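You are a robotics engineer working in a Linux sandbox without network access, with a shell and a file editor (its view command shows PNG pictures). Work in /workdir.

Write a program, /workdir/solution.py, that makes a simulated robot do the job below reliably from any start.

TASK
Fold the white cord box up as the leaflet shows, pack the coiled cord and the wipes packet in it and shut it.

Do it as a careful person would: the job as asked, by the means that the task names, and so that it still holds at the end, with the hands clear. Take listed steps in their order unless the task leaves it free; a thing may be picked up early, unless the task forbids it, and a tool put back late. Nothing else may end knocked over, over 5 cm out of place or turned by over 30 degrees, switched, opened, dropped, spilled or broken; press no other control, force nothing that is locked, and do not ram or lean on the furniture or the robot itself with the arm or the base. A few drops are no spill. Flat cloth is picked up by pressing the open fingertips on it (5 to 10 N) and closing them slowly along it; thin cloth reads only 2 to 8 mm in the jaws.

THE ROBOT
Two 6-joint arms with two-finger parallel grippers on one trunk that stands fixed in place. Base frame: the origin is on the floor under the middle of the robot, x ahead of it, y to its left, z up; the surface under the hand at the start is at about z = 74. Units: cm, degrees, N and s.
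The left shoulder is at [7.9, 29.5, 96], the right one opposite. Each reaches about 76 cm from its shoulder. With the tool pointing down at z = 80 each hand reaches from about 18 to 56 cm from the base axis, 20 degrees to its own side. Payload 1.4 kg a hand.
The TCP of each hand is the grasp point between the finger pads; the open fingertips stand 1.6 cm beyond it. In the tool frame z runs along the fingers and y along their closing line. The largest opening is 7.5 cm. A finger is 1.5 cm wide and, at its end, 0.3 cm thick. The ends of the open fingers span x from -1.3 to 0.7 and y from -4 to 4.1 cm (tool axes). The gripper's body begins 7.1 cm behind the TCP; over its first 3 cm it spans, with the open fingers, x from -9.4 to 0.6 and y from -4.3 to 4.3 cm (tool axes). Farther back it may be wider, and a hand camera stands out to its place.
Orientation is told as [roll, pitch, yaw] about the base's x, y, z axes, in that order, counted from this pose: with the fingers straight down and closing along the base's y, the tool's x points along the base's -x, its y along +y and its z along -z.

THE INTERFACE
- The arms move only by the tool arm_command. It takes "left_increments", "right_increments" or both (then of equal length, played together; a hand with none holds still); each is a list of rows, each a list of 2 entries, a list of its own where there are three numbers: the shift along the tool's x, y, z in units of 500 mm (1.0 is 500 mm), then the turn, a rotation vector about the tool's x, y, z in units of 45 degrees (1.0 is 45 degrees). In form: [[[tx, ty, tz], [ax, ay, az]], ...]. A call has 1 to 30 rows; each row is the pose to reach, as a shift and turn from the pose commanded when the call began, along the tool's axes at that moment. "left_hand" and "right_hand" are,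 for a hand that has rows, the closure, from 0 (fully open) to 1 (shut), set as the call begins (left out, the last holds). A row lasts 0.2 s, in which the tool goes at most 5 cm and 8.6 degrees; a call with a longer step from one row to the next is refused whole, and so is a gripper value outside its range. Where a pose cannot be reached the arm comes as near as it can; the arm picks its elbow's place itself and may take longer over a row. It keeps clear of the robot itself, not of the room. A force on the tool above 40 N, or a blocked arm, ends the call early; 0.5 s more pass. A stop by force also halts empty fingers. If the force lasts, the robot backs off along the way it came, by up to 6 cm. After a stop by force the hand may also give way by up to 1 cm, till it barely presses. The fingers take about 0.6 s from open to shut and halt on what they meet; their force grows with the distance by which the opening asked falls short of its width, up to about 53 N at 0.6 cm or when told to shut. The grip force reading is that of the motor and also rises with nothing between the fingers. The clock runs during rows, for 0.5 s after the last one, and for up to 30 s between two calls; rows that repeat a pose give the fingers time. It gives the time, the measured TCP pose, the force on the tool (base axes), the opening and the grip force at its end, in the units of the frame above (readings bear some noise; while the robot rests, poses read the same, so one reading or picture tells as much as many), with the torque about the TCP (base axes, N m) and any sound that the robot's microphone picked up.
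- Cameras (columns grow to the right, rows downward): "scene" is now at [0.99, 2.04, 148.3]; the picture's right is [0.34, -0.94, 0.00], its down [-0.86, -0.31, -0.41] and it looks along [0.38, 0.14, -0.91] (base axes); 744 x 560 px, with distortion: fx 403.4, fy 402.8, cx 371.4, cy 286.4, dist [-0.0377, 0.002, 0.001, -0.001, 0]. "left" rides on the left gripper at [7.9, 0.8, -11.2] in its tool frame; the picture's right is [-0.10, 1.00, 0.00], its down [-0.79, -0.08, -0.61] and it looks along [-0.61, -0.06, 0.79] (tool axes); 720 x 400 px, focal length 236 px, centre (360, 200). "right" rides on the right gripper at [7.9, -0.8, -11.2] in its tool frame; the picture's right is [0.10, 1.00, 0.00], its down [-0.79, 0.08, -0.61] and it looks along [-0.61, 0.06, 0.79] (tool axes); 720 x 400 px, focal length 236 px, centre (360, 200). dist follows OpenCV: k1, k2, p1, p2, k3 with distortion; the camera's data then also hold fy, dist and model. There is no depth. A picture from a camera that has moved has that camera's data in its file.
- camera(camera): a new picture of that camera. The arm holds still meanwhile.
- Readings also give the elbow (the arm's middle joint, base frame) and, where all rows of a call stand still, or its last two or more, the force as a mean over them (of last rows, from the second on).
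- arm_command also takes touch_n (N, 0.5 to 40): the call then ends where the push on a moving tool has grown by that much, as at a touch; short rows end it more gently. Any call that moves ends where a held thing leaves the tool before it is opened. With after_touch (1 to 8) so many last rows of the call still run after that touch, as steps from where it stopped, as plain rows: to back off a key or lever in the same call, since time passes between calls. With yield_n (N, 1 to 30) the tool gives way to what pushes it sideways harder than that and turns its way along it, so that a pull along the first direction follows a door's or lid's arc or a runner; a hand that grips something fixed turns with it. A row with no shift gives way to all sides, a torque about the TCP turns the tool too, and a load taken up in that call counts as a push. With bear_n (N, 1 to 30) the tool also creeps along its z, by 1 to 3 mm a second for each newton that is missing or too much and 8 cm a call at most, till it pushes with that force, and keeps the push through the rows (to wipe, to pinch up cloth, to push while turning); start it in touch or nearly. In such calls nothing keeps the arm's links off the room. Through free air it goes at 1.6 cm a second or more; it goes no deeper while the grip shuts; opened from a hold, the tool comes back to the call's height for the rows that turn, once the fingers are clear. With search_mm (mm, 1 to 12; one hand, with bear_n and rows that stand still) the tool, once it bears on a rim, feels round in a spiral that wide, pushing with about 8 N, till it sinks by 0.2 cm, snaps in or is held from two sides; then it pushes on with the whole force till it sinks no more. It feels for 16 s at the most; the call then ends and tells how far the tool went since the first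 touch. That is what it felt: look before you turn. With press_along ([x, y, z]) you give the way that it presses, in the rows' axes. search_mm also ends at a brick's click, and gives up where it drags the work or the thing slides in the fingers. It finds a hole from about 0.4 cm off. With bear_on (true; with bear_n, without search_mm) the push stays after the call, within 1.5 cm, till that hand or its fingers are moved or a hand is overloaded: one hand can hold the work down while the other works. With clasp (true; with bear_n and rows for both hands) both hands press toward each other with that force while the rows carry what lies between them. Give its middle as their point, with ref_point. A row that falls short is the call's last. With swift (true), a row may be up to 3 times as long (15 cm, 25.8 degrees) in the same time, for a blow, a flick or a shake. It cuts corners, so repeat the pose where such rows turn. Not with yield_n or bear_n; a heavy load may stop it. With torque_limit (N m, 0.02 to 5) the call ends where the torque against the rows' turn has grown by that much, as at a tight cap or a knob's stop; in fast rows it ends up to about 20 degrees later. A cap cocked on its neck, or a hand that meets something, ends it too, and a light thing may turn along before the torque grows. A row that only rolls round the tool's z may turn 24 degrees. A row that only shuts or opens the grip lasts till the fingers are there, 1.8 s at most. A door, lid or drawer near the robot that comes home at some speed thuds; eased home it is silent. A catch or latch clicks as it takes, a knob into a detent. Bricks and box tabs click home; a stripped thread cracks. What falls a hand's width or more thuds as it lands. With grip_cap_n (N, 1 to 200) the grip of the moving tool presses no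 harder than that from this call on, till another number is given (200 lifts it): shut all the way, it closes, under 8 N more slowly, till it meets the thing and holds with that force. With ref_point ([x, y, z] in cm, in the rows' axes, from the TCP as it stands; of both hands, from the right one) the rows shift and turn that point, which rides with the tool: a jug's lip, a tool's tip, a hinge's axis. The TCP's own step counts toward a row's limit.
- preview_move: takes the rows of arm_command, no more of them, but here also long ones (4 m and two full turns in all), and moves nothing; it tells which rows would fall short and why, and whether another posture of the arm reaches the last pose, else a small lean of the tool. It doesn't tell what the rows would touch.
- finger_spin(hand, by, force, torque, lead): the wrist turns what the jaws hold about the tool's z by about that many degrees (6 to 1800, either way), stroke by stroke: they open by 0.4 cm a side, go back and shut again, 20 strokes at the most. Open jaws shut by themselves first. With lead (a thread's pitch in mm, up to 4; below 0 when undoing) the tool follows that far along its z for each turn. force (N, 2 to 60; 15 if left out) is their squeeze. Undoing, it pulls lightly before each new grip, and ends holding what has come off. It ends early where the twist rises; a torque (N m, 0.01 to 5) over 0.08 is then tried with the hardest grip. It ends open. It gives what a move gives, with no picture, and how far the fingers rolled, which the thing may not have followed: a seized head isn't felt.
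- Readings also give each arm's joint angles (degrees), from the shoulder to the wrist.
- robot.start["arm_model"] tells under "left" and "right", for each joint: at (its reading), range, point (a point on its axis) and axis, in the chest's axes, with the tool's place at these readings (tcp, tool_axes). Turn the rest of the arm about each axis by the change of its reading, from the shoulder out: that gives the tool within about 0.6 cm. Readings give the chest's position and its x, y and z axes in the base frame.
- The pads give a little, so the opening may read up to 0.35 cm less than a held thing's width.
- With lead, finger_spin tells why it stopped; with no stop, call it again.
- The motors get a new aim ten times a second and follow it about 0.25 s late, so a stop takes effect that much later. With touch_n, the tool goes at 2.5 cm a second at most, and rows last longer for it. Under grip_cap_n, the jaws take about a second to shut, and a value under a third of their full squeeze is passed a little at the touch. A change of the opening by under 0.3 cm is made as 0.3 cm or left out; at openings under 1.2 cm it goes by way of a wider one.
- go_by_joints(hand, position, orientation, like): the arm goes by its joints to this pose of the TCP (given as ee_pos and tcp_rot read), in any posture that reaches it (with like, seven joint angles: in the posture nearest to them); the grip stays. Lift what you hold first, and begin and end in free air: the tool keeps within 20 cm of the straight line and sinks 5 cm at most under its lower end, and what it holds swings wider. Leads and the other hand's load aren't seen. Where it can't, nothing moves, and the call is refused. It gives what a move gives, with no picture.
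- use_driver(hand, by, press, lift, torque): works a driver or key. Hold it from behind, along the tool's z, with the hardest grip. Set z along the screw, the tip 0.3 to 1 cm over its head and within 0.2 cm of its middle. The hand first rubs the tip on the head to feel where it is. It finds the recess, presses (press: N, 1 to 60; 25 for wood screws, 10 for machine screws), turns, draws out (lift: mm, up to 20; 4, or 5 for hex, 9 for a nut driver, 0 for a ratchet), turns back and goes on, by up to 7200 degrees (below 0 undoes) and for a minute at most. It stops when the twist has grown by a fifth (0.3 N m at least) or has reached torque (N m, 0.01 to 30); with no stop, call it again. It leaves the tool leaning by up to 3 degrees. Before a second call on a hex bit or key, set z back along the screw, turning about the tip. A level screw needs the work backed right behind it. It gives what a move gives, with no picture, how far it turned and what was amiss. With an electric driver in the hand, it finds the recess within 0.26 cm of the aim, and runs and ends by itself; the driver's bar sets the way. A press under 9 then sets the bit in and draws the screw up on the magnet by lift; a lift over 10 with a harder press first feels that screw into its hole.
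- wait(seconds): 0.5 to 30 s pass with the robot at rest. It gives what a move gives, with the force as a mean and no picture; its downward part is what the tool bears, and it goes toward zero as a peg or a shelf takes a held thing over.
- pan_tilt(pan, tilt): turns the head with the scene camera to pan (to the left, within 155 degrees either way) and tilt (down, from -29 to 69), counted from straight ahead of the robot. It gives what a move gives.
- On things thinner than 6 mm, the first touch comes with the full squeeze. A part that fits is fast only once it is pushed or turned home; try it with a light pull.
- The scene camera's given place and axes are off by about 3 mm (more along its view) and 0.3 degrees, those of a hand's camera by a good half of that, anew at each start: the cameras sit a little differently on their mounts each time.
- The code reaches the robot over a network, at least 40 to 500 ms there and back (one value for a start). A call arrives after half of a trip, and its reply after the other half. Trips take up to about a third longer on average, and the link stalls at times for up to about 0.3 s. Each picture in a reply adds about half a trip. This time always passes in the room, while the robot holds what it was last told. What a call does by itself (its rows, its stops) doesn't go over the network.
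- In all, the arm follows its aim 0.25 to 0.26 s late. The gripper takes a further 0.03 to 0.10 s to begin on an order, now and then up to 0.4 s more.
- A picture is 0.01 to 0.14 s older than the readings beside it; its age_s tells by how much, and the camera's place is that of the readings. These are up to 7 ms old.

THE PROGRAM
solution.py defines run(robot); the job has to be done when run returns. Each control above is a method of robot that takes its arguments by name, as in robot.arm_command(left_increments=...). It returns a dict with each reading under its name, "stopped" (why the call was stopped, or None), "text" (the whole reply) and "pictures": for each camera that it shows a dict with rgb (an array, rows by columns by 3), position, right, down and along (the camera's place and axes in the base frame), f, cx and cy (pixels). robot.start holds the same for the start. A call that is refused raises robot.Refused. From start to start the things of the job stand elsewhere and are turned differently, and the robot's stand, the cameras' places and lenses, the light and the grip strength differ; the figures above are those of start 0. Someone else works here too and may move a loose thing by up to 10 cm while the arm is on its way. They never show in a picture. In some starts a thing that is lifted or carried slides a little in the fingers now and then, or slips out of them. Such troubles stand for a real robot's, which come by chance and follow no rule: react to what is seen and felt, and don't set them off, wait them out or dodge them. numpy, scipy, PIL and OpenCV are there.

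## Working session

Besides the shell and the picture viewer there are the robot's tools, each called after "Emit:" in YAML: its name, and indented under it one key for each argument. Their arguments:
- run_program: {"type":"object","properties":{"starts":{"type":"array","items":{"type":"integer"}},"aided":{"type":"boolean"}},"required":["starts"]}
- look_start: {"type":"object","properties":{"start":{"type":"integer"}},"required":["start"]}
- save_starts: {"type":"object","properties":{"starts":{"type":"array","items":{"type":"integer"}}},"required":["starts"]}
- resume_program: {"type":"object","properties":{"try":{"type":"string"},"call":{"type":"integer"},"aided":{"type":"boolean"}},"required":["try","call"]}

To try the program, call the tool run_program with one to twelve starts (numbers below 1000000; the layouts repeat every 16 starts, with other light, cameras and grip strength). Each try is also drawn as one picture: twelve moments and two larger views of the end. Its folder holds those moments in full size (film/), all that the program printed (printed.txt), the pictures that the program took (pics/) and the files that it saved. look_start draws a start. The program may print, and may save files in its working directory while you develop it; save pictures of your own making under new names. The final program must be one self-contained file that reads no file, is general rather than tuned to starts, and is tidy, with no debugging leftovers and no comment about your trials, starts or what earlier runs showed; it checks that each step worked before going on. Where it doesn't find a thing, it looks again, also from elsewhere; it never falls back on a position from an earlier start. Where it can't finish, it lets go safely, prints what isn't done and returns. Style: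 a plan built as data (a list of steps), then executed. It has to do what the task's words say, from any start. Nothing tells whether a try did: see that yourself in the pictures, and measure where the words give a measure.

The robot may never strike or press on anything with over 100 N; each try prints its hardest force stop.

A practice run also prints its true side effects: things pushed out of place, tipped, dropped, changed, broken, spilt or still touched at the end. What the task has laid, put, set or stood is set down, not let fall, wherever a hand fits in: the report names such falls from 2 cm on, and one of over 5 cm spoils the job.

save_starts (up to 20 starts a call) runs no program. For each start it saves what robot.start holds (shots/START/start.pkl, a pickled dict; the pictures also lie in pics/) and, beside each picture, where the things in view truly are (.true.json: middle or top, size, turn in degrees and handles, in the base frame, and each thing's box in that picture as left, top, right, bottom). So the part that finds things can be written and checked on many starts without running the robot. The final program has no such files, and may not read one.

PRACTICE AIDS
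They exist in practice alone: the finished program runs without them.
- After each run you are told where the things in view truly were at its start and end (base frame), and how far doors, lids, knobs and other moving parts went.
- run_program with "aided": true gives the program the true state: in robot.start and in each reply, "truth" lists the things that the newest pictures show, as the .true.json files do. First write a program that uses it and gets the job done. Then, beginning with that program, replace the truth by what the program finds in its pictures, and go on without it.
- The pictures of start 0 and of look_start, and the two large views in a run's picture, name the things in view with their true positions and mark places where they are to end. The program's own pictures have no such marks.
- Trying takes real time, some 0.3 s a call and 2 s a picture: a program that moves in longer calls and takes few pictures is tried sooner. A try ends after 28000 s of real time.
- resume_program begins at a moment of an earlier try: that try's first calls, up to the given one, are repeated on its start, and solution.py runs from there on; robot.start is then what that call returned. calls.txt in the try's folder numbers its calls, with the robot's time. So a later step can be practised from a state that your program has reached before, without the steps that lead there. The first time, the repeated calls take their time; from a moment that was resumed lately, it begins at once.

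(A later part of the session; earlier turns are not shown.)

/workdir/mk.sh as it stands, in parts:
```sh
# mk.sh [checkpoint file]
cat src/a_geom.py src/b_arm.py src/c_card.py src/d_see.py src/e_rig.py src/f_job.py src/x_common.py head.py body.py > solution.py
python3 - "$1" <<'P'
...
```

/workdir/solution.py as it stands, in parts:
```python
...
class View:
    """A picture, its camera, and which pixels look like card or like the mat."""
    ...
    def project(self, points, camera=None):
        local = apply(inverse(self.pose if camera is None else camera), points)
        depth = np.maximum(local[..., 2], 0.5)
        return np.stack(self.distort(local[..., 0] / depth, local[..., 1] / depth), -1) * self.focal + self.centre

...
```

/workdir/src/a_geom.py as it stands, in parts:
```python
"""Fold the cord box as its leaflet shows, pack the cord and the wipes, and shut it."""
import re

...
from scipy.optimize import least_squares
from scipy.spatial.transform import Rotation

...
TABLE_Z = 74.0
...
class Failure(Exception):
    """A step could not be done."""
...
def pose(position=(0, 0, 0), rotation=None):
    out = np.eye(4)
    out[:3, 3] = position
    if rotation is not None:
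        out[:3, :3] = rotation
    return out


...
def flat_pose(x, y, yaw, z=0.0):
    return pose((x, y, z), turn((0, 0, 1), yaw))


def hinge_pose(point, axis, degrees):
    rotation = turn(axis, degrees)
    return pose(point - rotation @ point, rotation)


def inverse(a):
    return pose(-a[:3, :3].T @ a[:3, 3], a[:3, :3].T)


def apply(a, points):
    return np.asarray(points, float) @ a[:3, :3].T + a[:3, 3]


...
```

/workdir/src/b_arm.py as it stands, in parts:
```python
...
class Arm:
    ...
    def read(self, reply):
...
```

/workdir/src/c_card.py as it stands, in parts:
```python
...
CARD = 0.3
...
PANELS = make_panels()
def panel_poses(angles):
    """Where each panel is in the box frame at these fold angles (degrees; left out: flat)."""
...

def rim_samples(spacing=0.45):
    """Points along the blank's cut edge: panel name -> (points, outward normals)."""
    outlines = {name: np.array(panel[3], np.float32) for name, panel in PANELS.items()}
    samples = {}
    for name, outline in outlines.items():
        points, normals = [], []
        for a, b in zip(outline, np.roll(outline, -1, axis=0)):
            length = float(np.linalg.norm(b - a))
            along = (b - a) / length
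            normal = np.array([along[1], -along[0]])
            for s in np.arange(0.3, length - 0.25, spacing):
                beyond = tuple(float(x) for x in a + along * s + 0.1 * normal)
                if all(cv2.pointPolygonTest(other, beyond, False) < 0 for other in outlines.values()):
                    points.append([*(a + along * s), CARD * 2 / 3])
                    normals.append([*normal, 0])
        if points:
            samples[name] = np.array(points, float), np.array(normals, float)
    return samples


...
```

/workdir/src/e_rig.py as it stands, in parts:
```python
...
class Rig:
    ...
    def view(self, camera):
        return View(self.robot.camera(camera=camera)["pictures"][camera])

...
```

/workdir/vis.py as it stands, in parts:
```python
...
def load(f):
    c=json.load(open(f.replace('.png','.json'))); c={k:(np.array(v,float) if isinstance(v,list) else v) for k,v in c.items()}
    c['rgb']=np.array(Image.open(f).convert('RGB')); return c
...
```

View /workdir/v/a.png

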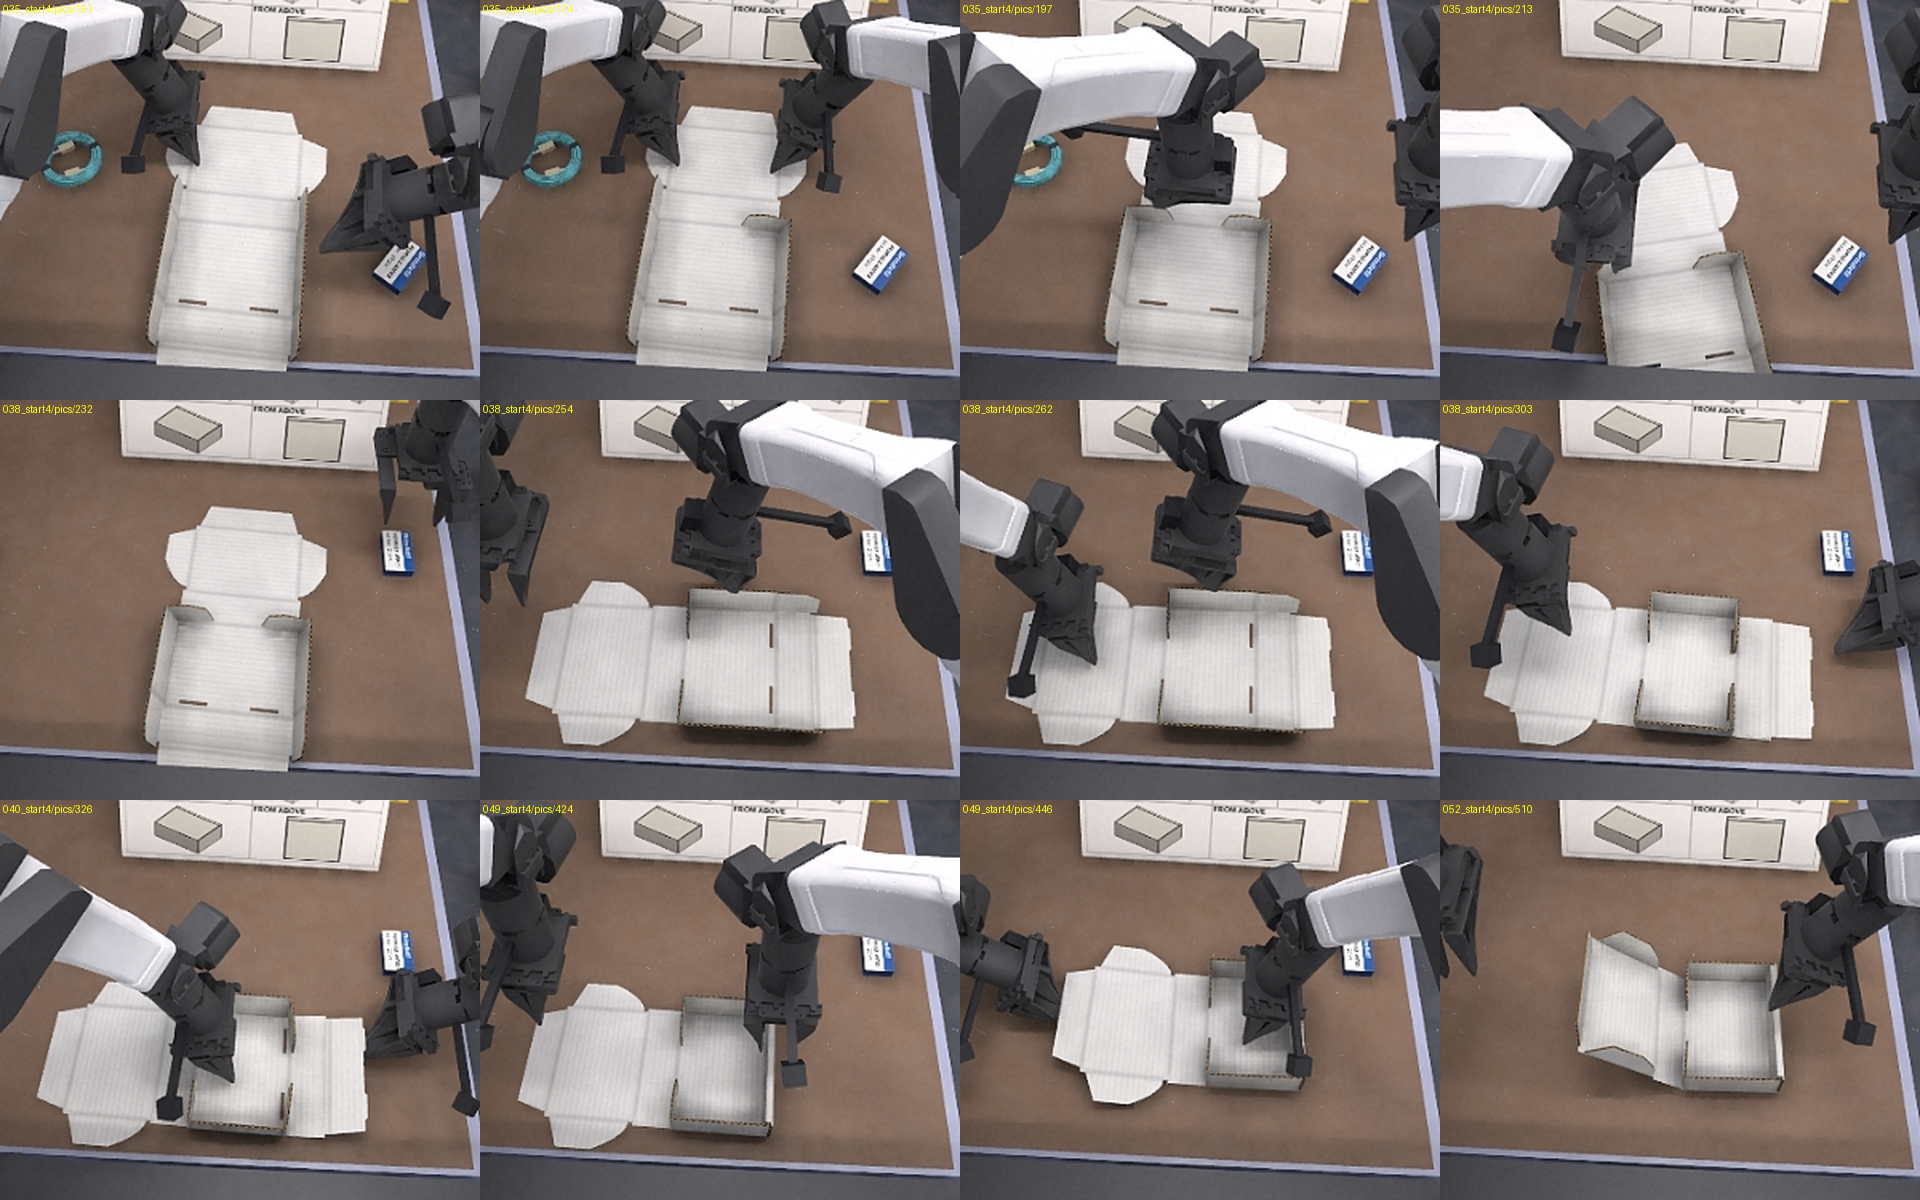

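```bash
cd /workdir && cat > t1.py <<'E'
import pickle,json,numpy as np,cv2
from solution import *
np.set_printoptions(precision=2,suppress=True,linewidth=200)
tiles=[]
for s in range(16):
    st=pickle.load(open(f'shots/{s}/start.pkl','rb'))
    tr={t['name']:t for t in json.load(open(f'shots/{s}/pics/000_scene.true.json'))} if isinstance(json.load(open(f'shots/{s}/pics/000_scene.true.json')),list) else None
    v=View(st['pictures']['scene'])
    xs=np.arange(85,5,-0.4);ys=np.arange(65,-55,-0.4)
    G=np.stack(np.meshgrid(xs,ys,indexing='ij'),-1);G=np.concatenate([G,np.full(G.shape[:2]+(1,),74.0)],-1)
    p=v.project(G).astype(np.float32)
    top=cv2.remap(v.rgb,p[...,0],p[...,1],cv2.INTER_LINEAR);tiles.append(top)
    out=str(s)
    for cam in ('scene','left','right'):
        im=cv2.GaussianBlur(st['pictures'][cam]['rgb'].astype(np.float32),(0,0),1).reshape(-1,3)+1
        br=(im[:,0]>1.2*im[:,2])&(im[:,0]>50)
        m=np.median(im[br],0)
        out+=' %s n%.2f mat %s hi %s'%(cam[0],br.mean(),m.round(0),np.percentile(im,96,axis=0).round(0))
    print(out)
cv2.imwrite('v/a.png',np.vstack([np.hstack(tiles[i:i+4]) for i in range(0,16,4)])[...,::-1])
E
python3 t1.py; head -c 900 shots/4/pics/000_scene.true.json
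```

```text
0 s n0.10 mat [110.  93.  83.] hi [234. 236. 239.] l n0.28 mat [94. 80. 70.] hi [205. 206. 208.] r n0.33 mat [108.  89.  76.] hi [219. 213. 210.]
1 s n0.04 mat [110.  97.  89.] hi [223. 237. 248.] l n0.31 mat [122. 100.  87.] hi [252. 247. 247.] r n0.22 mat [109.  90.  77.] hi [222. 219. 217.]
2 s n0.07 mat [111.  91.  80.] hi [229. 230. 232.] l n0.32 mat [104.  83.  69.] hi [211. 204. 196.] r n0.27 mat [119.  95.  79.] hi [252. 246. 238.]
3 s n0.08 mat [110.  93.  79.] hi [222. 225. 220.] l n0.35 mat [125. 105.  91.] hi [254. 254. 253.] r n0.27 mat [105.  85.  71.] hi [222. 216. 210.]
4 s n0.09 mat [111.  91.  79.] hi [248. 243. 242.] l n0.26 mat [104.  86.  73.] hi [197. 197. 194.] r n0.29 mat [108.  91.  80.] hi [237. 239. 240.]
5 s n0.08 mat [103.  88.  78.] hi [223. 230. 238.] l n0.32 mat [111.  95.  84.] hi [243. 248. 252.] r n0.28 mat [115.  94.  80.] hi [244. 239. 235.]
6 s n0.04 mat [118. 103.  95.] hi [237. 246. 253.] l n0.13 mat [143. 119. 106.] hi [247. 245. 248.] r n0.19 mat [119. 100.  87.] hi [233. 235. 238.]
7 s n0.08 mat [110.  85.  69.] hi [233. 218. 205.] l n0.28 mat [107.  87.  74.] hi [205. 204. 201.] r n0.27 mat [95. 77. 64.] hi [193. 190. 184.]
8 s n0.10 mat [105.  86.  73.] hi [224. 220. 217.] l n0.26 mat [96. 75. 64.] hi [203. 190. 186.] r n0.26 mat [91. 76. 66.] hi [199. 198. 198.]
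9 s n0.09 mat [102.  85.  72.] hi [223. 221. 217.] l n0.29 mat [107.  89.  76.] hi [238. 236. 232.] r n0.27 mat [92. 78. 67.] hi [198. 200. 198.]
10 s n0.07 mat [104.  92.  84.] hi [229. 242. 251.] l n0.33 mat [110.  89.  75.] hi [217. 210. 205.] r n0.26 mat [93. 80. 71.] hi [210. 216. 219.]
11 s n0.14 mat [109.  89.  73.] hi [218. 215. 204.] l n0.29 mat [112.  93.  76.] hi [226. 225. 214.] r n0.24 mat [106.  85.  69.] hi [216. 210. 200.]
12 s n0.10 mat [107.  89.  77.] hi [221. 217. 216.] l n0.32 mat [97. 81. 72.] hi [212. 212. 215.] r n0.13 mat [142. 125. 111.] hi [237. 250. 255.]
13 s n0.15 mat [121.  94.  76.] hi [245. 232. 219.] l n0.25 mat [132. 109.  93.] hi [247. 246. 244.] r n0.27 mat [118.  96.  81.] hi [219. 219. 217.]
14 s n0.07 mat [104.  87.  72.] hi [230. 230. 223.] l n0.28 mat [120.  98.  84.] hi [237. 232. 228.] r n0.28 mat [107.  86.  74.] hi [233. 226. 226.]
15 s n0.12 mat [102.  82.  69.] hi [244. 240. 242.] l n0.26 mat [92. 74. 62.] hi [182. 176. 172.] r n0.28 mat [103.  83.  70.] hi [215. 210. 206.]
{"time_s": 0.0, "things": [{"name": "white cord box", "centre": [37.6, 4.7, 74.1], "size": [16.8, 12.5, 0.3], "yaw": -91.0, "tilt": 0, "foot_top_z": [74.0, 74.3], "box": [340, 271, 424, 333]}, {"name": "coiled cord", "centre": [48.0, 26.0, 74.8], "size": [9.2, 9.2, 1.6], "yaw": 103.0, "tilt": 0, "foot_top_z": [74.0, 75.6], "box": [282, 236, 320, 265]}, {"name": "white cord box inside", "top": [37.8, 4.7, 74.3], "size": [14.1, 8.8], "yaw": -91.0}, {"name": "wipes packet", "centre": [33.4, -21.0, 74.8], "size": [7.0, 4.2, 1.7], "yaw": 142.0, "tilt": 0, "foot_top_z": [74.0, 75.7], "box": [482, 316, 520, 354]}, {"name": "white cord box right front ear", "centre": [28.6, -6.0, 74.1], "handles": [[26.4, -5.5, 74.1]], "moves": "turns", "axis": [0.01, 1.0, 0.0],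 "pivot": [31.6, -6.1, 74.1], "now": -0.0, "shut_open": [90.0, 0.0], "box": [416, 332, 439, 362]}, {"name": "white cord box right side",
```

View /workdir/v/a.png

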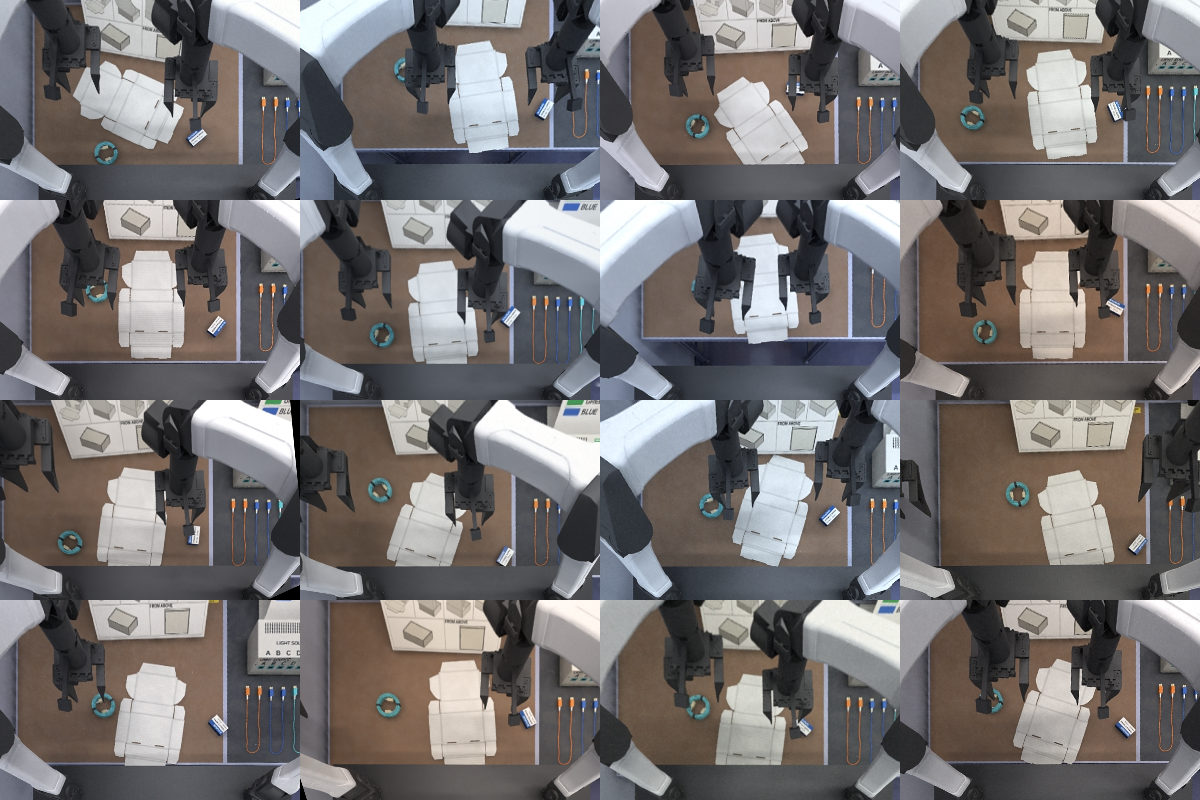

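```bash
cd /workdir && for r in 049 048 050 051 038 032; do echo "=== $r"; sed -n '/^def exp/,/^STATE/p' runs/${r}_start4/solution.py | cut -c1-220 | grep -v ^STATE; done; grep -n -B8 -A12 SOUND runs/049_start4/printed.txt | cut -c1-200
```

```text
=== 049
def exp(job):
    QUIET.update(['left back ear','right back ear','left front ear','right front ear'])
    self=job;side='right'
    a=self.rig.arms['left'];a.command=a.reading;a.push=np.zeros(3)
    self.withdraw('left');self.go('left',((0,20,12),lean()))
    print(self.rig.tip_error('left'))
    self.rig.robot.go_by_joints(hand='left',position=list(a.command[:3,3]),orientation=list(to_rpy(a.command[:3,:3])))
    self.go('left',((0,21,12),lean()))
    print(self.rig.tip_error('left'))
    for opening, z in ((2.2,2.5),(1.4, 2.5), (0.8, 2.5),(0.8,1.8), (0.8, 1.2)):
        ok = self.rig.force_to(side, self.spot(side, (0, 6.45-opening/2, z), lean()).pose, opening, limit=15)
        note(self, side, '%s %s %d %s g%.0f' % (opening, z, ok, self.rig.arms[side].push.round(0),self.rig.reply['right_grasp_force']))
    self.ease(side)
    self.rig.grip({side: 3})
    self.rise(side, 8);ck(job,'fw')
    QUIET.update(['left side','right side','front wall','wall top','inner wall'])
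    job.raise_lid(flat_pose(38,-6,90,TABLE_Z));ck(job,'lid')
    job.fold_wing('right',ang(job)['back wall']);ck(job,'rw')
    job.fold_wing('left',ang(job)['back wall']);ck(job,'lw')

=== 048
def exp(job):
    QUIET.update(['left back ear','right back ear','left front ear','right front ear'])
    self=job;side='right'
    self.rig.move({'left':[Spot(self.rig.target['left']@pose((0,0,-8)))]},step=1);self.go('left',((0,20,12),lean()))
    for opening, z in ((2.2,2.5),(1.8, 2.5), (1.4, 2.5), (1.1, 2.5), (0.8, 2.5),(0.8,1.8), (0.8, 1.2), (0.8, 0.6)):
        ok = self.rig.force_to(side, self.spot(side, (0, 6.45-opening/2, z), lean()).pose, opening, limit=15)
        note(self, side, '%s %s %d %s g%.0f' % (opening, z, ok, self.rig.arms[side].push.round(0),self.rig.reply['right_grasp_force']))
    self.ease(side)
    self.rig.grip({side: 3})
    self.rise(side, 8);ck(job,'fw')
    QUIET.update(['left side','right side'])
    job.raise_lid(flat_pose(38,-6,90,TABLE_Z));ck(job,'lid')
    job.fold_wing('right',ang(job)['back wall']);ck(job,'rw')
    job.fold_wing('left',ang(job)['back wall']);ck(job,'lw')

=== 050
def exp(job):
    QUIET.update(['left back ear','right back ear','left front ear','right front ear'])
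    self=job;side='left'
    QUIET.update(['left side','right side','front wall','wall top','inner wall'])
    job.fold_wing('left',ang(job)['back wall']);ck(job,'lw')
    self.withdraw('right');self.hold('right',-1.5,0,lean(-35),height=8);self.locate()
    def rising(angle, force=1.5):
        y, w = polar(14.6, angle) + polar(0.4, angle - 90)
        return (0, 6.23 + y, 0.15 + w), lean(np.interp(angle, (10, 60, 95), (-60, -60, -45))), (0, *polar(force, angle + 90))
    self.go(side,((0,26,16),lean(-30)),((0,27,8),lean(-70)),((0,19,8.5),lean(-75)),grips={side:0})
    self.go(side,((0,15,10.5),lean(-70)),*[rising(a) for a in steps(60,96,6)],step=1)
    note(self,side,'up')
    for i in range(4): self.rig.take(self.rig.robot.wait(seconds=30));note(self,side)
    self.go(side,*[rising(a,0) for a in steps(90,60,6)],((0,15,10.5),lean(-70)),((0,19,8.5),lean(-75)),((0,27,8),lean(-70)),((0,26,16),lean(-30)),step=1)
    note(self,side,'back')
    self.rig.take(self.rig.robot.wait(seconds=30));note(self,side)
    job.fold_flap(ang(job)['back wall']);ck(job,'flap')

=== 051
def exp(job):
    QUIET.update(['left back ear','right back ear','left front ear','right front ear'])
    self=job;side='left'
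    QUIET.update(['left side','right side','front wall','wall top','inner wall'])
    self.withdraw('right');self.hold('right',-1.5,-0.8,lean(-28),height=8);self.locate()
    job.fold_flap(ang(job)['back wall']);ck(job,'flap')
    job.squeeze_flap(ang(job)['back wall']);ck(job,'sq')
    job.locate()
    job.shut(ang(job)['back wall'])

=== 038
def exp(job):
    t=thing(job,'wipes packet');yaw=(t['yaw']+70)%180-70
    job.take_thing('right',finger_pose((*t['centre'][:2],74.4),lean(0,0,yaw)),6.5)
    job.put_thing('right',finger_pose((52,-22,74.4),lean()),6.5)
    t=thing(job,'coiled cord')
    job.take_thing('left',finger_pose((t['centre'][0],t['centre'][1]+3.8,74.3),lean()),4)
    job.put_thing('left',finger_pose((48,46,74.3),lean()),4)
    thing(job,'wipes packet');thing(job,'coiled cord');ck(job,'parked')
    job.slide_box(flat_pose(33,-1,90,TABLE_Z));ck(job,'turned')
    job.fold_front_ears();ck(job,'fe')
    job.roll_front_wall();ck(job,'under')
    job.roll2();ck(job,'fw')

=== 032
def exp(job):
    job.locate()
    job.carry_blank(flat_pose(33,0,0,TABLE_Z));ck(job,'placed')
    job.fold_side('left');ck(job,'ls')
    job.fold_side('right');ck(job,'rs')
    job.fold_ears('right');ck(job,'re')
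    job.fold_ears('left');ck(job,'le')

3-2.2 2.5 0 [-0.  2.  0.] g6 r [0.2 4.9 2.4] F[-4. -4.  1.] w2.2 | Ls90 Rs90 F89 T97 I62 | 32.4 0.3 75.0 y88.0 t4
4-1.4 2.5 0 [-1. -1.  1.] g18 r [-0.1  5.9  2.6] F[ 4.  4. -3.] w1.6 | Ls90 Rs90 F89 T79 I89 B4 | 32.0 -0.1 74.8 y88.4 t5
5-0.8 2.5 0 [-1.  2.  1.] g20 r [0.2 6.  2.4] F[ 3.  3. -3.] w0.9 | Ls89 Rs89 F90 T77 I103 | 32.3 0.0 75.1 y88.4 t1
6-0.8 1.8 1 [-1.  1.  2.] g20 r [0.  6.  1.8] F[-1. -1.  1.] w0.9 | Ls89 Rs89 F90 T77 I103 | 32.2 0.1 74.5 y88.6 t1
7-0.8 1.2 1 [-1.  1.  1.] g20 r [-0.1  6.1  1.3] F[ 0. -1.  4.] w0.9 | Ls89 Rs89 F90 T78 I103 | 32.0 0.0 74.2 y88.6 t0
8-[fw] | Ls89 Rs89 F90 T79 I100 | 32.0 0.0 74.2 y88.3 t0
9-took r [-0.2  6.   2. ] F[5. 4. 0.] w0.9 |  | 32.0 -0.1 74.2 y88.4 t0
10-tilted l [ 0.1 29.2  2.2] F[-4. -3.  2.] w0.0 |  | 38.0 -6.8 75.0 y90.2 t8
11:   SOUND 387 heard: click, click
12-held l [-0.3 24.5  0.7] F[ 4.  3. -4.] w0.0 | B5 D4 | 38.2 -6.5 74.1 y90.0 t0
13-up l [-0.2  4.1 17.8] F[-7.  5. -2.] w0.0 | B89 D11 P3 | 38.2 -6.5 74.1 y90.0 t0
14-back l [-0.  19.7 11.4] F[-0.  0.  3.] w0.0 | B46 | 38.2 -6.5 74.1 y90.0 t0
15-[lid] | B46 | 38.2 -6.5 74.1 y90.0 t0
16-at l [10.5 14.7  9.1] F[ 3.  0. -2.] w6.0 | B46 | 38.2 -6.5 74.1 y90.2 t0
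17-pinched 0 l [10.4 14.7  9.2] F[ 3. -0. -0.] w0.2 | B46 | 38.2 -6.5 74.1 y90.2 t0
18-last 153 l [ 5.9 11.2 11.6] F[10. -4.  0.] w0.2 | B60 D4 Rw147 P-14 | 38.0 -6.3 74.2 y91.6 t0
19- l [ 8.9 16.5 14.6] F[-1. -0. -2.] w3.0 | B45 Rw87 P-3 | 38.0 -6.2 74.1 y90.4 t0
20-[rw] | B45 Rw87 P-3 | 38.0 -6.2 74.1 y90.4 t0
21-FAIL the left arm cannot reach [28.1 15.6 90.9]
22- | B45 Rw87 P-3 | 38.0 -6.2 74.1 y90.4 t0
```

```bash
cd /workdir && python3 - <<'E'
import pickle
st=pickle.load(open('shots/4/start.pkl','rb'));print([k for k in st])
E
for r in 046 047 048; do echo == $r; cut -c1-170 runs/${r}_start4/printed.txt | head -45; done
```

```text
['stopped', 'text', 'time', 'left_ee_pos', 'left_tcp_rot', 'left_ft_force', 'left_ft_torque', 'left_gripper_width', 'left_grasp_force', 'left_joint angles', 'left_elbow', 'right_ee_pos', 'right_tcp_rot', 'right_ft_force', 'right_ft_torque', 'right_gripper_width', 'right_grasp_force', 'right_joint angles', 'right_elbow', 'chest position', 'chest axes', 'head pan, tilt', 'pictures', 'arm_model']
== 046
FAIL a move was cut short: left hand out of reach, approached as far as the arm can: row 6 (row 6: the arm would meet the other arm; short by 0.6 cm and 1.0 degrees)
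 | Ls90 Rs90 Lf90 F90 T98 I56 | 32.0 -0.8 74.1 y88.0 t0
== 047
alone r [-0.2  6.1  1.2] F[0. 1. 4.] w2.6 | Ls90 Rs90 Lf90 F90 T98 I56 | 32.0 -0.6 74.1 y87.6 t0
   STOP 346 stopped in row 1 (right hand): the held thing left the tool; the commanded pose is now the measured one
2.2 2.5 0 [0. 1. 2.] g3 r [0.4 4.6 2.6] F[ 0. -1. -0.] w2.2 | Ls90 Rs90 Lf90 F88 T83 I75 | 32.5 0.6 74.8 y88.0 t2
   STOP 348 stopped in row 1 (right hand): the held thing left the tool; the commanded pose is now the measured one
1.8 2.5 0 [-0. -1.  1.] g2 r [-0.2  5.7  2.7] F[-1.  1. -0.] w1.8 | Ls89 Rs89 Lf90 F88 T80 I81 | 32.0 0.2 74.3 y88.0 t1
1.4 2.5 1 [-0. -0. -3.] g5 r [0.1 5.8 2.5] F[4. 4. 0.] w1.5 | Ls88 Rs88 Lf90 F89 T78 I90 | 32.1 0.2 74.2 y88.2 t0
1.1 2.5 1 [-0. -0. -3.] g15 r [0.1 5.8 2.5] F[4. 4. 1.] w1.3 | Ls88 Rs88 Lf90 F90 T75 I95 | 32.1 0.2 74.2 y88.2 t0
1.1 1.8 0 [ -0.   1. -13.] g15 r [0.  5.8 2.2] F[-2. -1. 19.] w1.3 | Ls88 Rs88 Lf91 F90 T75 I95 | 32.1 0.2 74.1 y88.2 t0
1.1 1.2 0 [  0.   2. -20.] g18 r [-0.   5.8  1.8] F[-2. -2. 27.] w1.4 | Ls88 Rs88 Lf91 F90 T74 I95 | 32.1 0.2 74.1 y88.2 t0
   SOUND 365 heard: click, click
0.8 1.2 0 [-1. -0. -8.] g12 r [0.1 6.  0.7] F[3. 3. 6.] w0.9 | Ls89 Rs89 Lf90 F90 T82 I98 | 32.2 0.2 74.2 y88.6 t0
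0.8 0.6 1 [-1. -0. -8.] g12 r [0.1 6.  0.5] F[-1. -1. 12.] w0.9 | Ls89 Rs89 Lf90 F90 T82 I98 | 32.2 0.2 74.2 y88.6 t0
opened r [0.2 6.2 0.5] F[-1. -0.  3.] w3.0 | Ls89 Rs89 Lf90 F89 T82 I97 | 32.2 0.2 74.2 y88.6 t0
free r [ 0.5  5.8 12. ] F[-1.  1. -4.] w3.0 | Ls89 Rs89 Lf90 F89 T82 I97 | 32.2 0.2 74.2 y88.6 t0
== 048
   STOP 346 stopped in row 1 (right hand): the held thing left the tool; the commanded pose is now the measured one
2.2 2.5 0 [0. 1. 2.] g3 r [0.4 4.6 2.6] F[ 0. -1. -0.] w2.2 | Ls90 Rs90 F88 T83 I75 | 32.5 0.6 74.8 y88.0 t2
   STOP 348 stopped in row 1 (right hand): the held thing left the tool; the commanded pose is now the measured one
1.8 2.5 0 [-0. -1.  1.] g2 r [-0.2  5.7  2.7] F[-1.  1. -0.] w1.8 | Ls89 Rs89 F88 T80 I81 | 32.0 0.2 74.3 y88.0 t1
1.4 2.5 1 [-0. -0. -3.] g5 r [0.1 5.8 2.5] F[4. 4. 0.] w1.5 | Ls88 Rs88 F89 T78 I90 | 32.1 0.2 74.2 y88.2 t0
1.1 2.5 1 [-0. -0. -3.] g15 r [0.1 5.8 2.5] F[4. 4. 1.] w1.3 | Ls88 Rs88 F90 T75 I95 | 32.1 0.2 74.2 y88.2 t0
0.8 2.5 1 [-1. -1. -3.] g8 r [0.  6.1 2.4] F[1. 3. 0.] w0.9 | Ls88 Rs88 F90 T70 I110 | 32.1 0.1 74.2 y88.2 t0
   SOUND 360 heard: click, click
0.8 1.8 1 [ -0.   1. -11.] g11 r [0.  6.  1.8] F[-1. -0. 14.] w1.0 | Ls89 Rs89 F90 T80 I100 | 32.1 0.2 74.1 y88.4 t0
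0.8 1.2 1 [ -0.   1. -11.] g10 r [0.1 6.  1. ] F[ 0.  1. 13.] w0.9 | Ls89 Rs89 F90 T81 I99 | 32.1 0.2 74.1 y88.6 t0
0.8 0.6 1 [ -0.   1. -11.] g11 r [0.1 5.9 0.5] F[ 0. -1. 14.] w1.0 | Ls89 Rs89 F90 T82 I99 | 32.2 0.2 74.1 y88.6 t0
[fw] | Ls89 Rs89 F89 T82 I98 | 32.2 0.2 74.2 y88.6 t0
took r [0.1 5.6 1.7] F[-1. -2.  4.] w0.9 | F90 T82 I98 | 32.2 0.5 74.1 y88.6 t0
tilted l [ 2.3 24.1  1.9] F[-2. -1.  3.] w0.0 | F90 T82 I98 D-4 | 37.9 -6.5 75.0 y90.0 t8
held l [ 2.1 18.8  1.9] F[ 4.  2. -4.] w0.0 | F89 T82 I97 | 38.0 -6.0 74.1 y90.0 t0
up l [ 1.2  3.6 23.8] F[-8.  3. -3.] w0.0 | F89 T82 I97 | 38.0 -6.0 74.1 y89.8 t0
back l [ 1.6 17.1 13.2] F[0. 0. 3.] w0.0 | F89 T82 I97 | 38.0 -6.0 74.1 y89.6 t0
[lid] | F89 T82 I97 | 38.0 -6.0 74.1 y89.6 t0
Traceback (most recent call last):
  File "solution.py", line 970, in run
    try: exp(job)
         ~~~^^^^^
  File "solution.py", line 998, in exp
    job.fold_wing('right',ang(job)['back wall']);ck(job,'rw')
    ~~~~~~~~~~~~~^^^^^^^^^^^^^^^^^^^^^^^^^^^^^^^
  File "solution.py", line 857, in fold_wing
    first = next(angle for angle in range(0, 60, 3)
StopIteration
```

```bash
cd /workdir && python3 - <<'E'
s=open('src/c_card.py').read()
a=s.index('def rim_samples(')
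s=s[:a]+'''def panel_rims(spacing=0.45):
    """For each panel, points along its outline, their outward normals, and which of them lie on a cut edge."""
    outlines = {name: np.array(panel[3], np.float32) for name, panel in PANELS.items()}
    rims = {}
    for name, outline in outlines.items():
        rows = []
        for a, b in zip(outline, np.roll(outline, -1, axis=0)):
            length = float(np.linalg.norm(b - a))
            along = (b - a) / length
            normal = np.array([along[1], -along[0]])
            for s in np.arange(0.3, length - 0.25, spacing):
                beyond = tuple(float(x) for x in a + along * s + 0.1 * normal)
                cut = all(cv2.pointPolygonTest(other, beyond, False) < 0 for other in outlines.values())
                rows.append([*(a + along * s), 0, *normal, 0, cut])
        rows = np.array(rows, float)
        rims[name] = rows[:, :3], rows[:, 3:6], rows[:, 6] > 0
    return rims


RIMS = panel_rims()
HULLS = {name: ConvexHull(panel[3]).equations for name, panel in PANELS.items()}


def panel_corners(box, angles):
    """Each panel's corners in the room."""
    return [apply(box @ place, [(u, v, CARD / 2) for u, v in PANELS[name][3]]) for name, place in panel_poses(angles).items()]


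def crossings(poses, eye, points):
    """For each panel, where the rays from the eye through the points meet it (1: at the point; inf: nowhere)."""
    out = {}
    for name, place in poses.items():
        start, ends = apply(inverse(place), eye), apply(inverse(place), points)
        share = (CARD / 2 - start[2]) / (ends[:, 2] - start[2] + 1e-9)
        hits = start[:2] + (ends[:, :2] - start[:2]) * share[:, None]
        inside = (hits @ HULLS[name][:, :2].T + HULLS[name][:, 2] < 0.05).all(axis=1)
        out[name] = np.where(inside & (share > 0), share, np.inf)
    return out


class Outline:
    """The edges of the card's white faces that an eye sees against the mat or against a dark cut edge."""

    def __init__(self, box, angles, eye, names=PANELS):
        poses, eye = panel_poses(angles), apply(inverse(box), eye)
        self.parts, ridges = {}, []
        for name in names:
            (points, normals, cut), local_eye = RIMS[name], apply(inverse(poses[name]), eye)
            points = points + (0, 0, CARD * (local_eye[2] > CARD / 2))
            sight = local_eye - points
            sight /= np.linalg.norm(sight, axis=1)[:, None]
            hidden = np.min([share for other, share in crossings(poses, eye, apply(poses[name], points - 0.2 * normals)).items()
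                             if other != name], axis=0) < 1
            beside = points + normals * (0.35 / np.maximum(np.abs(sight[:, 2]), 0.2))[:, None]
            behind = np.min(list(crossings(poses, eye, apply(poses[name], beside)).values()), axis=0)
            ridge = np.isfinite(behind) & (behind > 1.02) & cut & ((sight * normals).sum(axis=1) > 0.6)
            keep = ~hidden & (np.isinf(behind) | ridge) & ((np.abs(sight[:, 2]) > 0.2) | ridge)
            self.parts[name] = np.array([points[keep] + 0.05 * shift for shift in (0, np.cross(normals[keep], (0, 0, 1)), normals[keep])])
            ridges.append(ridge[keep])
        self.ridge = np.concatenate(ridges)

    def points(self, box, angles):
        """In the room: the edge points, a second point along the edge for each, and a third outside it."""
        poses = panel_poses(angles)
        return np.concatenate([apply(box @ poses[name], part) for name, part in self.parts.items()], axis=1)
'''
open('src/c_card.py','w').write(s)
s=open('src/a_geom.py').read()
s=s.replace("from scipy.spatial.transform import Rotation","from scipy.spatial import ConvexHull\nfrom scipy.spatial.transform import Rotation")
s=s.replace('''def hinge_pose(''','''def heading(a):
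    """Degrees by which a pose's first axis is turned about the vertical."""
    return np.degrees(np.arctan2(a[1, 0], a[0, 0]))


def hinge_pose(''')
open('src/a_geom.py','w').write(s)
E
cat > src/d_see.py <<'E'


# ---------------------------------------------------------------- pictures

CELL = 0.4                                  # cm, of the map of the table
MAP = np.stack(np.meshgrid(np.arange(0, 90, CELL), np.arange(-60, 70, CELL), [TABLE_Z], indexing="ij"), -1)[:, :, 0]
CORD_RADIUS, CORD_WALL = 3.8, 1.6           # of the coil's middle line, and its thickness
WIPES_SIZE = np.array([7.0, 4.2, 1.7])


def on_map(polygons):
    """Which cells of the map these polygons cover."""
    covered = np.zeros(MAP.shape[:2], np.uint8)
    for polygon in polygons:
        cells = (np.asarray(polygon)[:, 1::-1] - MAP[0, 0, 1::-1]) / CELL
        cv2.fillPoly(covered, [np.round(cells * 16).astype(np.int32)], 1, shift=4)
    return covered > 0


def distance_to(cells):
    return cv2.distanceTransform((~cells).astype(np.uint8), cv2.DIST_L2, 5) * CELL


def blobs(mask):
    """The connected parts of a mask, largest first."""
    _, labels, stats, _ = cv2.connectedComponentsWithStats(mask.astype(np.uint8))
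    return (labels == 1 + i for i in np.argsort(-stats[1:, cv2.CC_STAT_AREA]))


class View:
    """A picture, its camera, and what its pixels look like beside the brown of the mat."""

    def __init__(self, picture, brown=None):
        axes = np.array([picture["right"], picture["down"], picture["along"]], float).T
        self.pose = pose(picture["position"], Rotation.from_matrix(axes).as_matrix())
        self.focal = np.array([picture["f"], picture.get("fy", picture["f"])], float)
        self.centre = np.array([picture["cx"], picture["cy"]], float)
        self.dist = np.array(picture.get("dist", np.zeros(5)), float)
        image = np.asarray(picture["rgb"], np.float32) + 2
        smooth = cv2.GaussianBlur(image, (0, 0), 0.8)
        self.brown = self.find_brown(smooth) if brown is None else brown
        self.grey = (image[..., 1:] / self.brown[1:]).mean(axis=2)
        red, green, blue = (smooth / self.brown).transpose(2, 0, 1)
        bright, cold, greenish = (red + green + blue) / 3, np.log(blue / red), np.log(green / red)
        self.mat = (cold < 0.18) & (bright > 0.25) & (bright < 1.55)
        self.white = (cold > 0.15) & (cold < 0.6) & (bright > 1.1)
        self.teal = (greenish > 0.55) & (cold - greenish < 0.33) & (green > 0.6)
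        self.blue = (cold > 0.8) & (cold - greenish > 0.42) & (blue > 0.6)

    def find_brown(self, image):
        """The colour of the warmest tenth of what lies in front of the robot."""
        pixels = self.project(MAP[(MAP[..., 0] > 20) & (MAP[..., 0] < 60) & (np.abs(MAP[..., 1] - 10) < 30)])
        columns, rows = np.round(pixels[self.inside(pixels)]).astype(int).T
        colours = image[rows, columns]
        warmth = np.log(colours[:, 0] / colours[:, 2]) * (colours[:, 0] > 60)
        return np.median(colours[np.abs(warmth - np.percentile(warmth, 92)) < 0.08], axis=0)

    def distort(self, x, y):
        k1, k2, p1, p2, k3 = self.dist
        r = np.minimum(x * x + y * y, 4.0)
        gain = 1 + r * (k1 + r * (k2 + r * k3))
        return x * gain + 2 * p1 * x * y + p2 * (r + 2 * x * x), y * gain + p1 * (r + 2 * y * y) + 2 * p2 * x * y

    def project(self, points, camera=None):
        local = apply(inverse(self.pose if camera is None else camera), points)
        depth = np.maximum(local[..., 2], 0.5)
        return np.stack(self.distort(local[..., 0] / depth, local[..., 1] / depth), -1) * self.focal + self.centre

    def shadow(self, points):
        """The points of the table that these points hide."""
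        eye = self.pose[:3, 3]
        return eye + (points - eye) * ((TABLE_Z - eye[2]) / np.minimum(points[:, 2] - eye[2], -1))[:, None]

    def sample(self, image, pixels):
        return map_coordinates(image.view(np.uint8) if image.dtype == bool else image,
                               [pixels[..., 1], pixels[..., 0]], output=np.float32, order=1)

    def from_above(self, image, height=0.0):
        """An image laid out on the map, as if all that it shows were this high over the table."""
        return self.sample(image, self.project(MAP + (0, 0, height)))

    def inside(self, pixels, border=1):
        height, width = self.grey.shape
        return ((pixels > border) & (pixels < (width - 1 - border, height - 1 - border))).all(axis=-1)

    def find_edges(self, pixels, normals, ridge, reach):
        """Along each normal, the nearby step from white to the mat or to a dark ridge: (offset in pixels, found)."""
        offsets = np.arange(-reach - 5, reach + 5.01, 0.5)
        line = pixels[:, None] + normals[:, None] * offsets[None, :, None]
        grey, white, mat = self.sample(self.grey, line), self.sample(self.white, line) > 0.5, self.sample(self.mat, line) > 0.5
        beyond = np.where(ridge[:, None], white[:, 20:] & (reach < 7), mat[:, 16:-4])
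        drop = (grey[:, 8:-12] - grey[:, 12:-8]) * white[:, 5:-15] * beyond * self.inside(line)[:, 10:-10]
        best = drop.argmax(axis=1)
        rows = np.arange(len(best))
        window = best[:, None] + np.arange(5, 16)
        slope = np.maximum(-np.diff(grey[rows[:, None], window], axis=1), 0) ** 2 + 1e-9
        offset = (slope * (offsets[window[:, :-1]] + 0.25)).sum(axis=1) / slope.sum(axis=1)
        return offset, drop[rows, best] > np.where(ridge, 0.3, 0.2)


def edge_normals(drawn):
    pixels, along, outside = drawn
    along = along - pixels
    normals = np.c_[along[:, 1], -along[:, 0]] / (np.linalg.norm(along, axis=1)[:, None] + 1e-9)
    return normals * np.sign(((outside - pixels) * normals).sum(axis=1))[:, None]


def fit_edges(view, draw, ridge, spread, reaches):
    """Fit parameters x (prior: 0 +- spread) so that the pixels draw(x) lie on the card's edges; gives x and its covariance."""
    x = np.zeros(len(spread))
    for reach in reaches:
        drawn = draw(x)
        normals = edge_normals(drawn)
        offset, found = view.find_edges(drawn[0], normals, ridge, reach)
        edge, normals = (drawn[0] + normals * offset[:, None])[found], normals[found]
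        noise = max(0.5, reach / 4)

        def misfit(x):
            return np.r_[((draw(x)[0][found] - edge) * normals).sum(axis=1) / noise, x / spread]
        fit = least_squares(misfit, x, loss="cauchy", x_scale=spread, max_nfev=12)
        x = fit.x
    return x, np.linalg.inv(fit.jac.T @ fit.jac + np.diag(0.1 / spread ** 2))


def support(view, drawn, ridge):
    """How many of the drawn edge points the picture bears out, and how many it belies."""
    normals = edge_normals(drawn)
    offset, found = view.find_edges(drawn[0], normals, ridge, 2)
    missing = (view.sample(view.mat, drawn[0] - 3 * normals) > 0.5) & (view.sample(view.mat, drawn[0] - 5 * normals) > 0.5)
    return int((found & (np.abs(offset) < 1.3)).sum()), int((missing & ~found).sum())


def track_box(view, box, angles, reaches=(12, 6, 3, 2)):
    """Refine the box's pose and the angles of its folds. None if the picture does not bear them out."""
    names = list(angles)
    spread = np.array([1.0, 1.0, 4.0] + [4.0] * len(names))
    for reaches in (reaches[:-1], reaches[-2:]):
        outline = Outline(box, angles, view.pose[:3, 3])

        def state(x):
            return box @ flat_pose(*x[:3]), {name: angles[name] + change for name, change in zip(names, x[3:])}
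        x, covariance = fit_edges(view, lambda x: view.project(outline.points(*state(x))), outline.ridge, spread, reaches)
        box, angles = state(x)
    borne, belied = support(view, view.project(outline.points(box, angles)), outline.ridge)
    sure = (np.sqrt(np.diag(covariance)[:3]) < (0.1, 0.1, 0.6)).all()
    return (box, angles) if sure and borne > max(35, 6 * belied, 0.25 * len(outline.ridge)) else None


def scan_fold(view, box, angles, name):
    """The angle of one fold that fits the picture best."""
    family = [name]
    for other, panel in PANELS.items():
        if panel[0] in family:
            family.append(other)

    def score(angle):
        tried = {**angles, name: angle}
        outline = Outline(box, tried, view.pose[:3, 3], family)
        if not len(outline.ridge):
            return 0
        borne, belied = support(view, view.project(outline.points(box, tried)), outline.ridge)
        return borne - belied
    tried = np.arange(-24, 125, 2 if name in ("back wall", "front wall") else 4)
    return float(tried[np.argmax(np.convolve([score(angle) for angle in tried], (1, 2, 1), "same"))])


def search_box(view, angles, near, yaws):
    """Look for the box all over the table. near: a place from which to reckon how it looks."""
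    evidence = view.from_above(view.white) - view.from_above(view.mat)
    half = int(32 / CELL)
    evidence = np.pad(evidence, half)
    row, column = np.round((np.asarray(near) - MAP[0, 0, :2]) / CELL).astype(int)
    found = []
    for yaw in yaws:
        shape = on_map(view.shadow(corners) for corners in panel_corners(flat_pose(*MAP[row, column, :2], yaw, TABLE_Z), angles))
        pattern = np.pad(np.where(shape, 1.0, -3.0 * (distance_to(shape) < 1.5)), half)
        scores = cv2.matchTemplate(evidence, pattern[row:row + 2 * half + 1, column:column + 2 * half + 1].astype(np.float32), cv2.TM_CCORR)
        scores[(MAP[..., 0] < 15) | (MAP[..., 0] > 62) | (np.abs(MAP[..., 1]) > 45)] = 0
        found.append((scores.max(), yaw, MAP[np.unravel_index(scores.argmax(), scores.shape)]))
    for _, yaw, (x, y, z) in sorted(found, key=lambda entry: -entry[0])[:3]:
        tracked = track_box(view, flat_pose(x, y, yaw, z), angles)
        if tracked:
            return tracked
    return None


def find_cord(view, lift=0.0):
    """The coil's pose, or None. lift: the height of what it lies on."""
    teal = view.from_above(view.teal, lift + CORD_WALL / 2)
    cells = np.arange(-15, 16) * CELL
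    ring = np.abs(np.hypot(*np.meshgrid(cells, cells)) - CORD_RADIUS) < CORD_WALL / 2
    share = cv2.filter2D(teal, -1, np.where(ring, 1.0, -0.5) / ring.sum(), borderType=cv2.BORDER_CONSTANT)
    if share.max() < 0.3:
        return None
    middle = MAP[np.unravel_index(share.argmax(), share.shape)]
    near = (np.linalg.norm(MAP - middle, axis=2) < CORD_RADIUS + CORD_WALL) & (teal > 0.2)
    points, weights = MAP[near][:, :2], np.sqrt(teal[near])
    centre = least_squares(lambda c: (np.linalg.norm(points - c, axis=1) - CORD_RADIUS) * weights, middle[:2]).x
    return flat_pose(*centre, 0, TABLE_Z + lift)


def find_wipes(view, allowed, lift=0.0):
    """The packet's pose (first axis along it), or None. allowed: the cells of the map where it may lie."""
    blue = (view.from_above(view.blue, lift + 1) > 0.4) & allowed
    blob = next(blobs(distance_to(blue) < 1), None)
    if blob is None or (blob & blue).sum() * CELL ** 2 < 2.5:
        return None
    middle = MAP[blob & blue].mean(axis=0)
    around = view.project(middle + np.array([(x, y, z) for x in (-8, 8) for y in (-8, 8) for z in (0, 3)]))
    (left, top), (right, bottom) = np.maximum(around.min(axis=0), 0).astype(int), around.max(axis=0).astype(int)
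    window = np.s_[top:bottom, left:right]
    evidence = cv2.resize((2.0 * view.blue[window] + 0.6 * view.white[window] - view.mat[window] + 0.15).astype(np.float32),
                          None, fx=2, fy=2)
    corners = np.array([(x, y, z) for x in (-0.5, 0.5) for y in (-0.5, 0.5) for z in (0, 1)]) * WIPES_SIZE

    def score(x):
        pixels = (view.project(apply(flat_pose(*x, TABLE_Z + lift), corners)) - (left, top)) * 2 + 0.5
        mask = np.zeros(evidence.shape, np.uint8)
        cv2.fillConvexPoly(mask, cv2.convexHull(np.round(pixels * 16).astype(np.int32)), 1, shift=4)
        return float(evidence[mask > 0].sum())
    best = max(((middle[0] + dx, middle[1] + dy, yaw) for dx in (-1.5, 0, 1.5) for dy in (-1.5, 0, 1.5)
                for yaw in range(0, 180, 15)), key=score)
    for size in (1, 1, 0.5, 0.5, 0.25, 0.25, 0.12, 0.12, 0.06):
        best = max((np.add(best, np.multiply(move, (size, size, 12 * size))) for move in product((0, -1, 1), repeat=3)), key=score)
    return flat_pose(*best, TABLE_Z + lift)


class Table:
    """The free part of the mat, and its bounds ahead of the robot."""

    def __init__(self, view, blank):
        mat = (view.from_above(view.mat) > 0.5) & (MAP[..., 0] > 15)
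        mat = next(blobs(cv2.morphologyEx(mat.astype(np.uint8), cv2.MORPH_OPEN, np.ones((3, 3)))), None)
        if mat is None:
            raise Failure("the mat is not to be seen")
        x, y = MAP[mat][:, :2].T
        self.near, self.right, self.left = np.percentile(x, 0.3), np.percentile(y, 0.3), np.percentile(y, 99.7)
        clear = mat | (distance_to(on_map(panel_corners(blank, {}))) < 0.5)
        ends = np.where(clear, MAP[..., 0], 0).max(axis=0)
        self.far = np.percentile(ends[(MAP[0, :, 1] > -12) & (MAP[0, :, 1] < 25)], 5)

    def margin(self):
        """How far each cell of the map lies within the bounds."""
        x, y = MAP[..., 0], MAP[..., 1]
        return np.min([x - self.near, self.far - x, y - self.right, self.left - y], axis=0)
E
sed -i 's/^import re$/import re\nfrom itertools import product/' src/a_geom.py
cat src/a_geom.py src/b_arm.py src/c_card.py src/d_see.py > per.py
cat > t1.py <<'E'
import pickle,json,time
from per import *
np.set_printoptions(precision=2,suppress=True,linewidth=200)
def truth(s,cam='scene'): return {t['name']:t for t in json.load(open(f'shots/{s}/pics/000_{cam}.true.json'))['things']}
tiles=[]
for s in range(16):
    st=pickle.load(open(f'shots/{s}/start.pkl','rb'));tr=truth(s)
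    t0=time.time();v=View(st['pictures']['scene'])
    r=search_box(v,{},(38,5),range(-180,180,6));t1=time.time()
    b=tr['white cord box'];out='%2d %s %.1fs '%(s,v.brown.round(0),t1-t0)
    if r:
        out+='box %s %.1f '%(r[0][:2,3]-b['centre'][:2],(heading(r[0])-b['yaw']-90+180)%360-180)
        T=Table(v,r[0]);out+='tab %.0f %.0f %.0f %.0f '%(T.near,T.far,T.right,T.left)
    c=find_cord(v)
    out+=' cord %s'%(None if c is None else c[:2,3]-tr['coiled cord']['centre'][:2] if 'coiled cord' in tr else '?')
    t1=time.time();w=find_wipes(v,T.margin()>-1)
    out+=' wipes %s %.1fs'%(None if w is None else (w[:2,3]-tr['wipes packet']['centre'][:2],round((heading(w)-tr['wipes packet']['yaw']+90)%180-90)) if 'wipes packet' in tr else '?',time.time()-t1)
    print(out)
    im=np.zeros(MAP.shape,np.uint8)
    for m,col in ((v.mat,(120,80,50)),(v.white,(220,220,220)),(v.teal,(0,255,200)),(v.blue,(0,0,255))): im[v.from_above(m)>.5]=col
    tiles.append(im[::-1,::-1])
cv2.imwrite('v/a.png',np.vstack([np.hstack(tiles[i:i+4]) for i in range(0,16,4)])[...,::-1])
E
python3 t1.py
```

```text
Traceback (most recent call last):
  File "/workdir/t1.py", line 8, in <module>
    t0=time.time();v=View(st['pictures']['scene'])
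                     ~~~~^^^^^^^^^^^^^^^^^^^^^^^^^
  File "/workdir/per.py", line 400, in __init__
    self.brown = self.find_brown(smooth) if brown is None else brown
                 ~~~~~~~~~~~~~~~^^^^^^^^
  File "/workdir/per.py", line 412, in find_brown
    columns, rows = np.round(pixels[self.inside(pixels)]).astype(int).T
                                    ~~~~~~~~~~~^^^^^^^^
  File "/workdir/per.py", line 442, in inside
    height, width = self.grey.shape
                    ^^^^^^^^^
AttributeError: 'View' object has no attribute 'grey'
```

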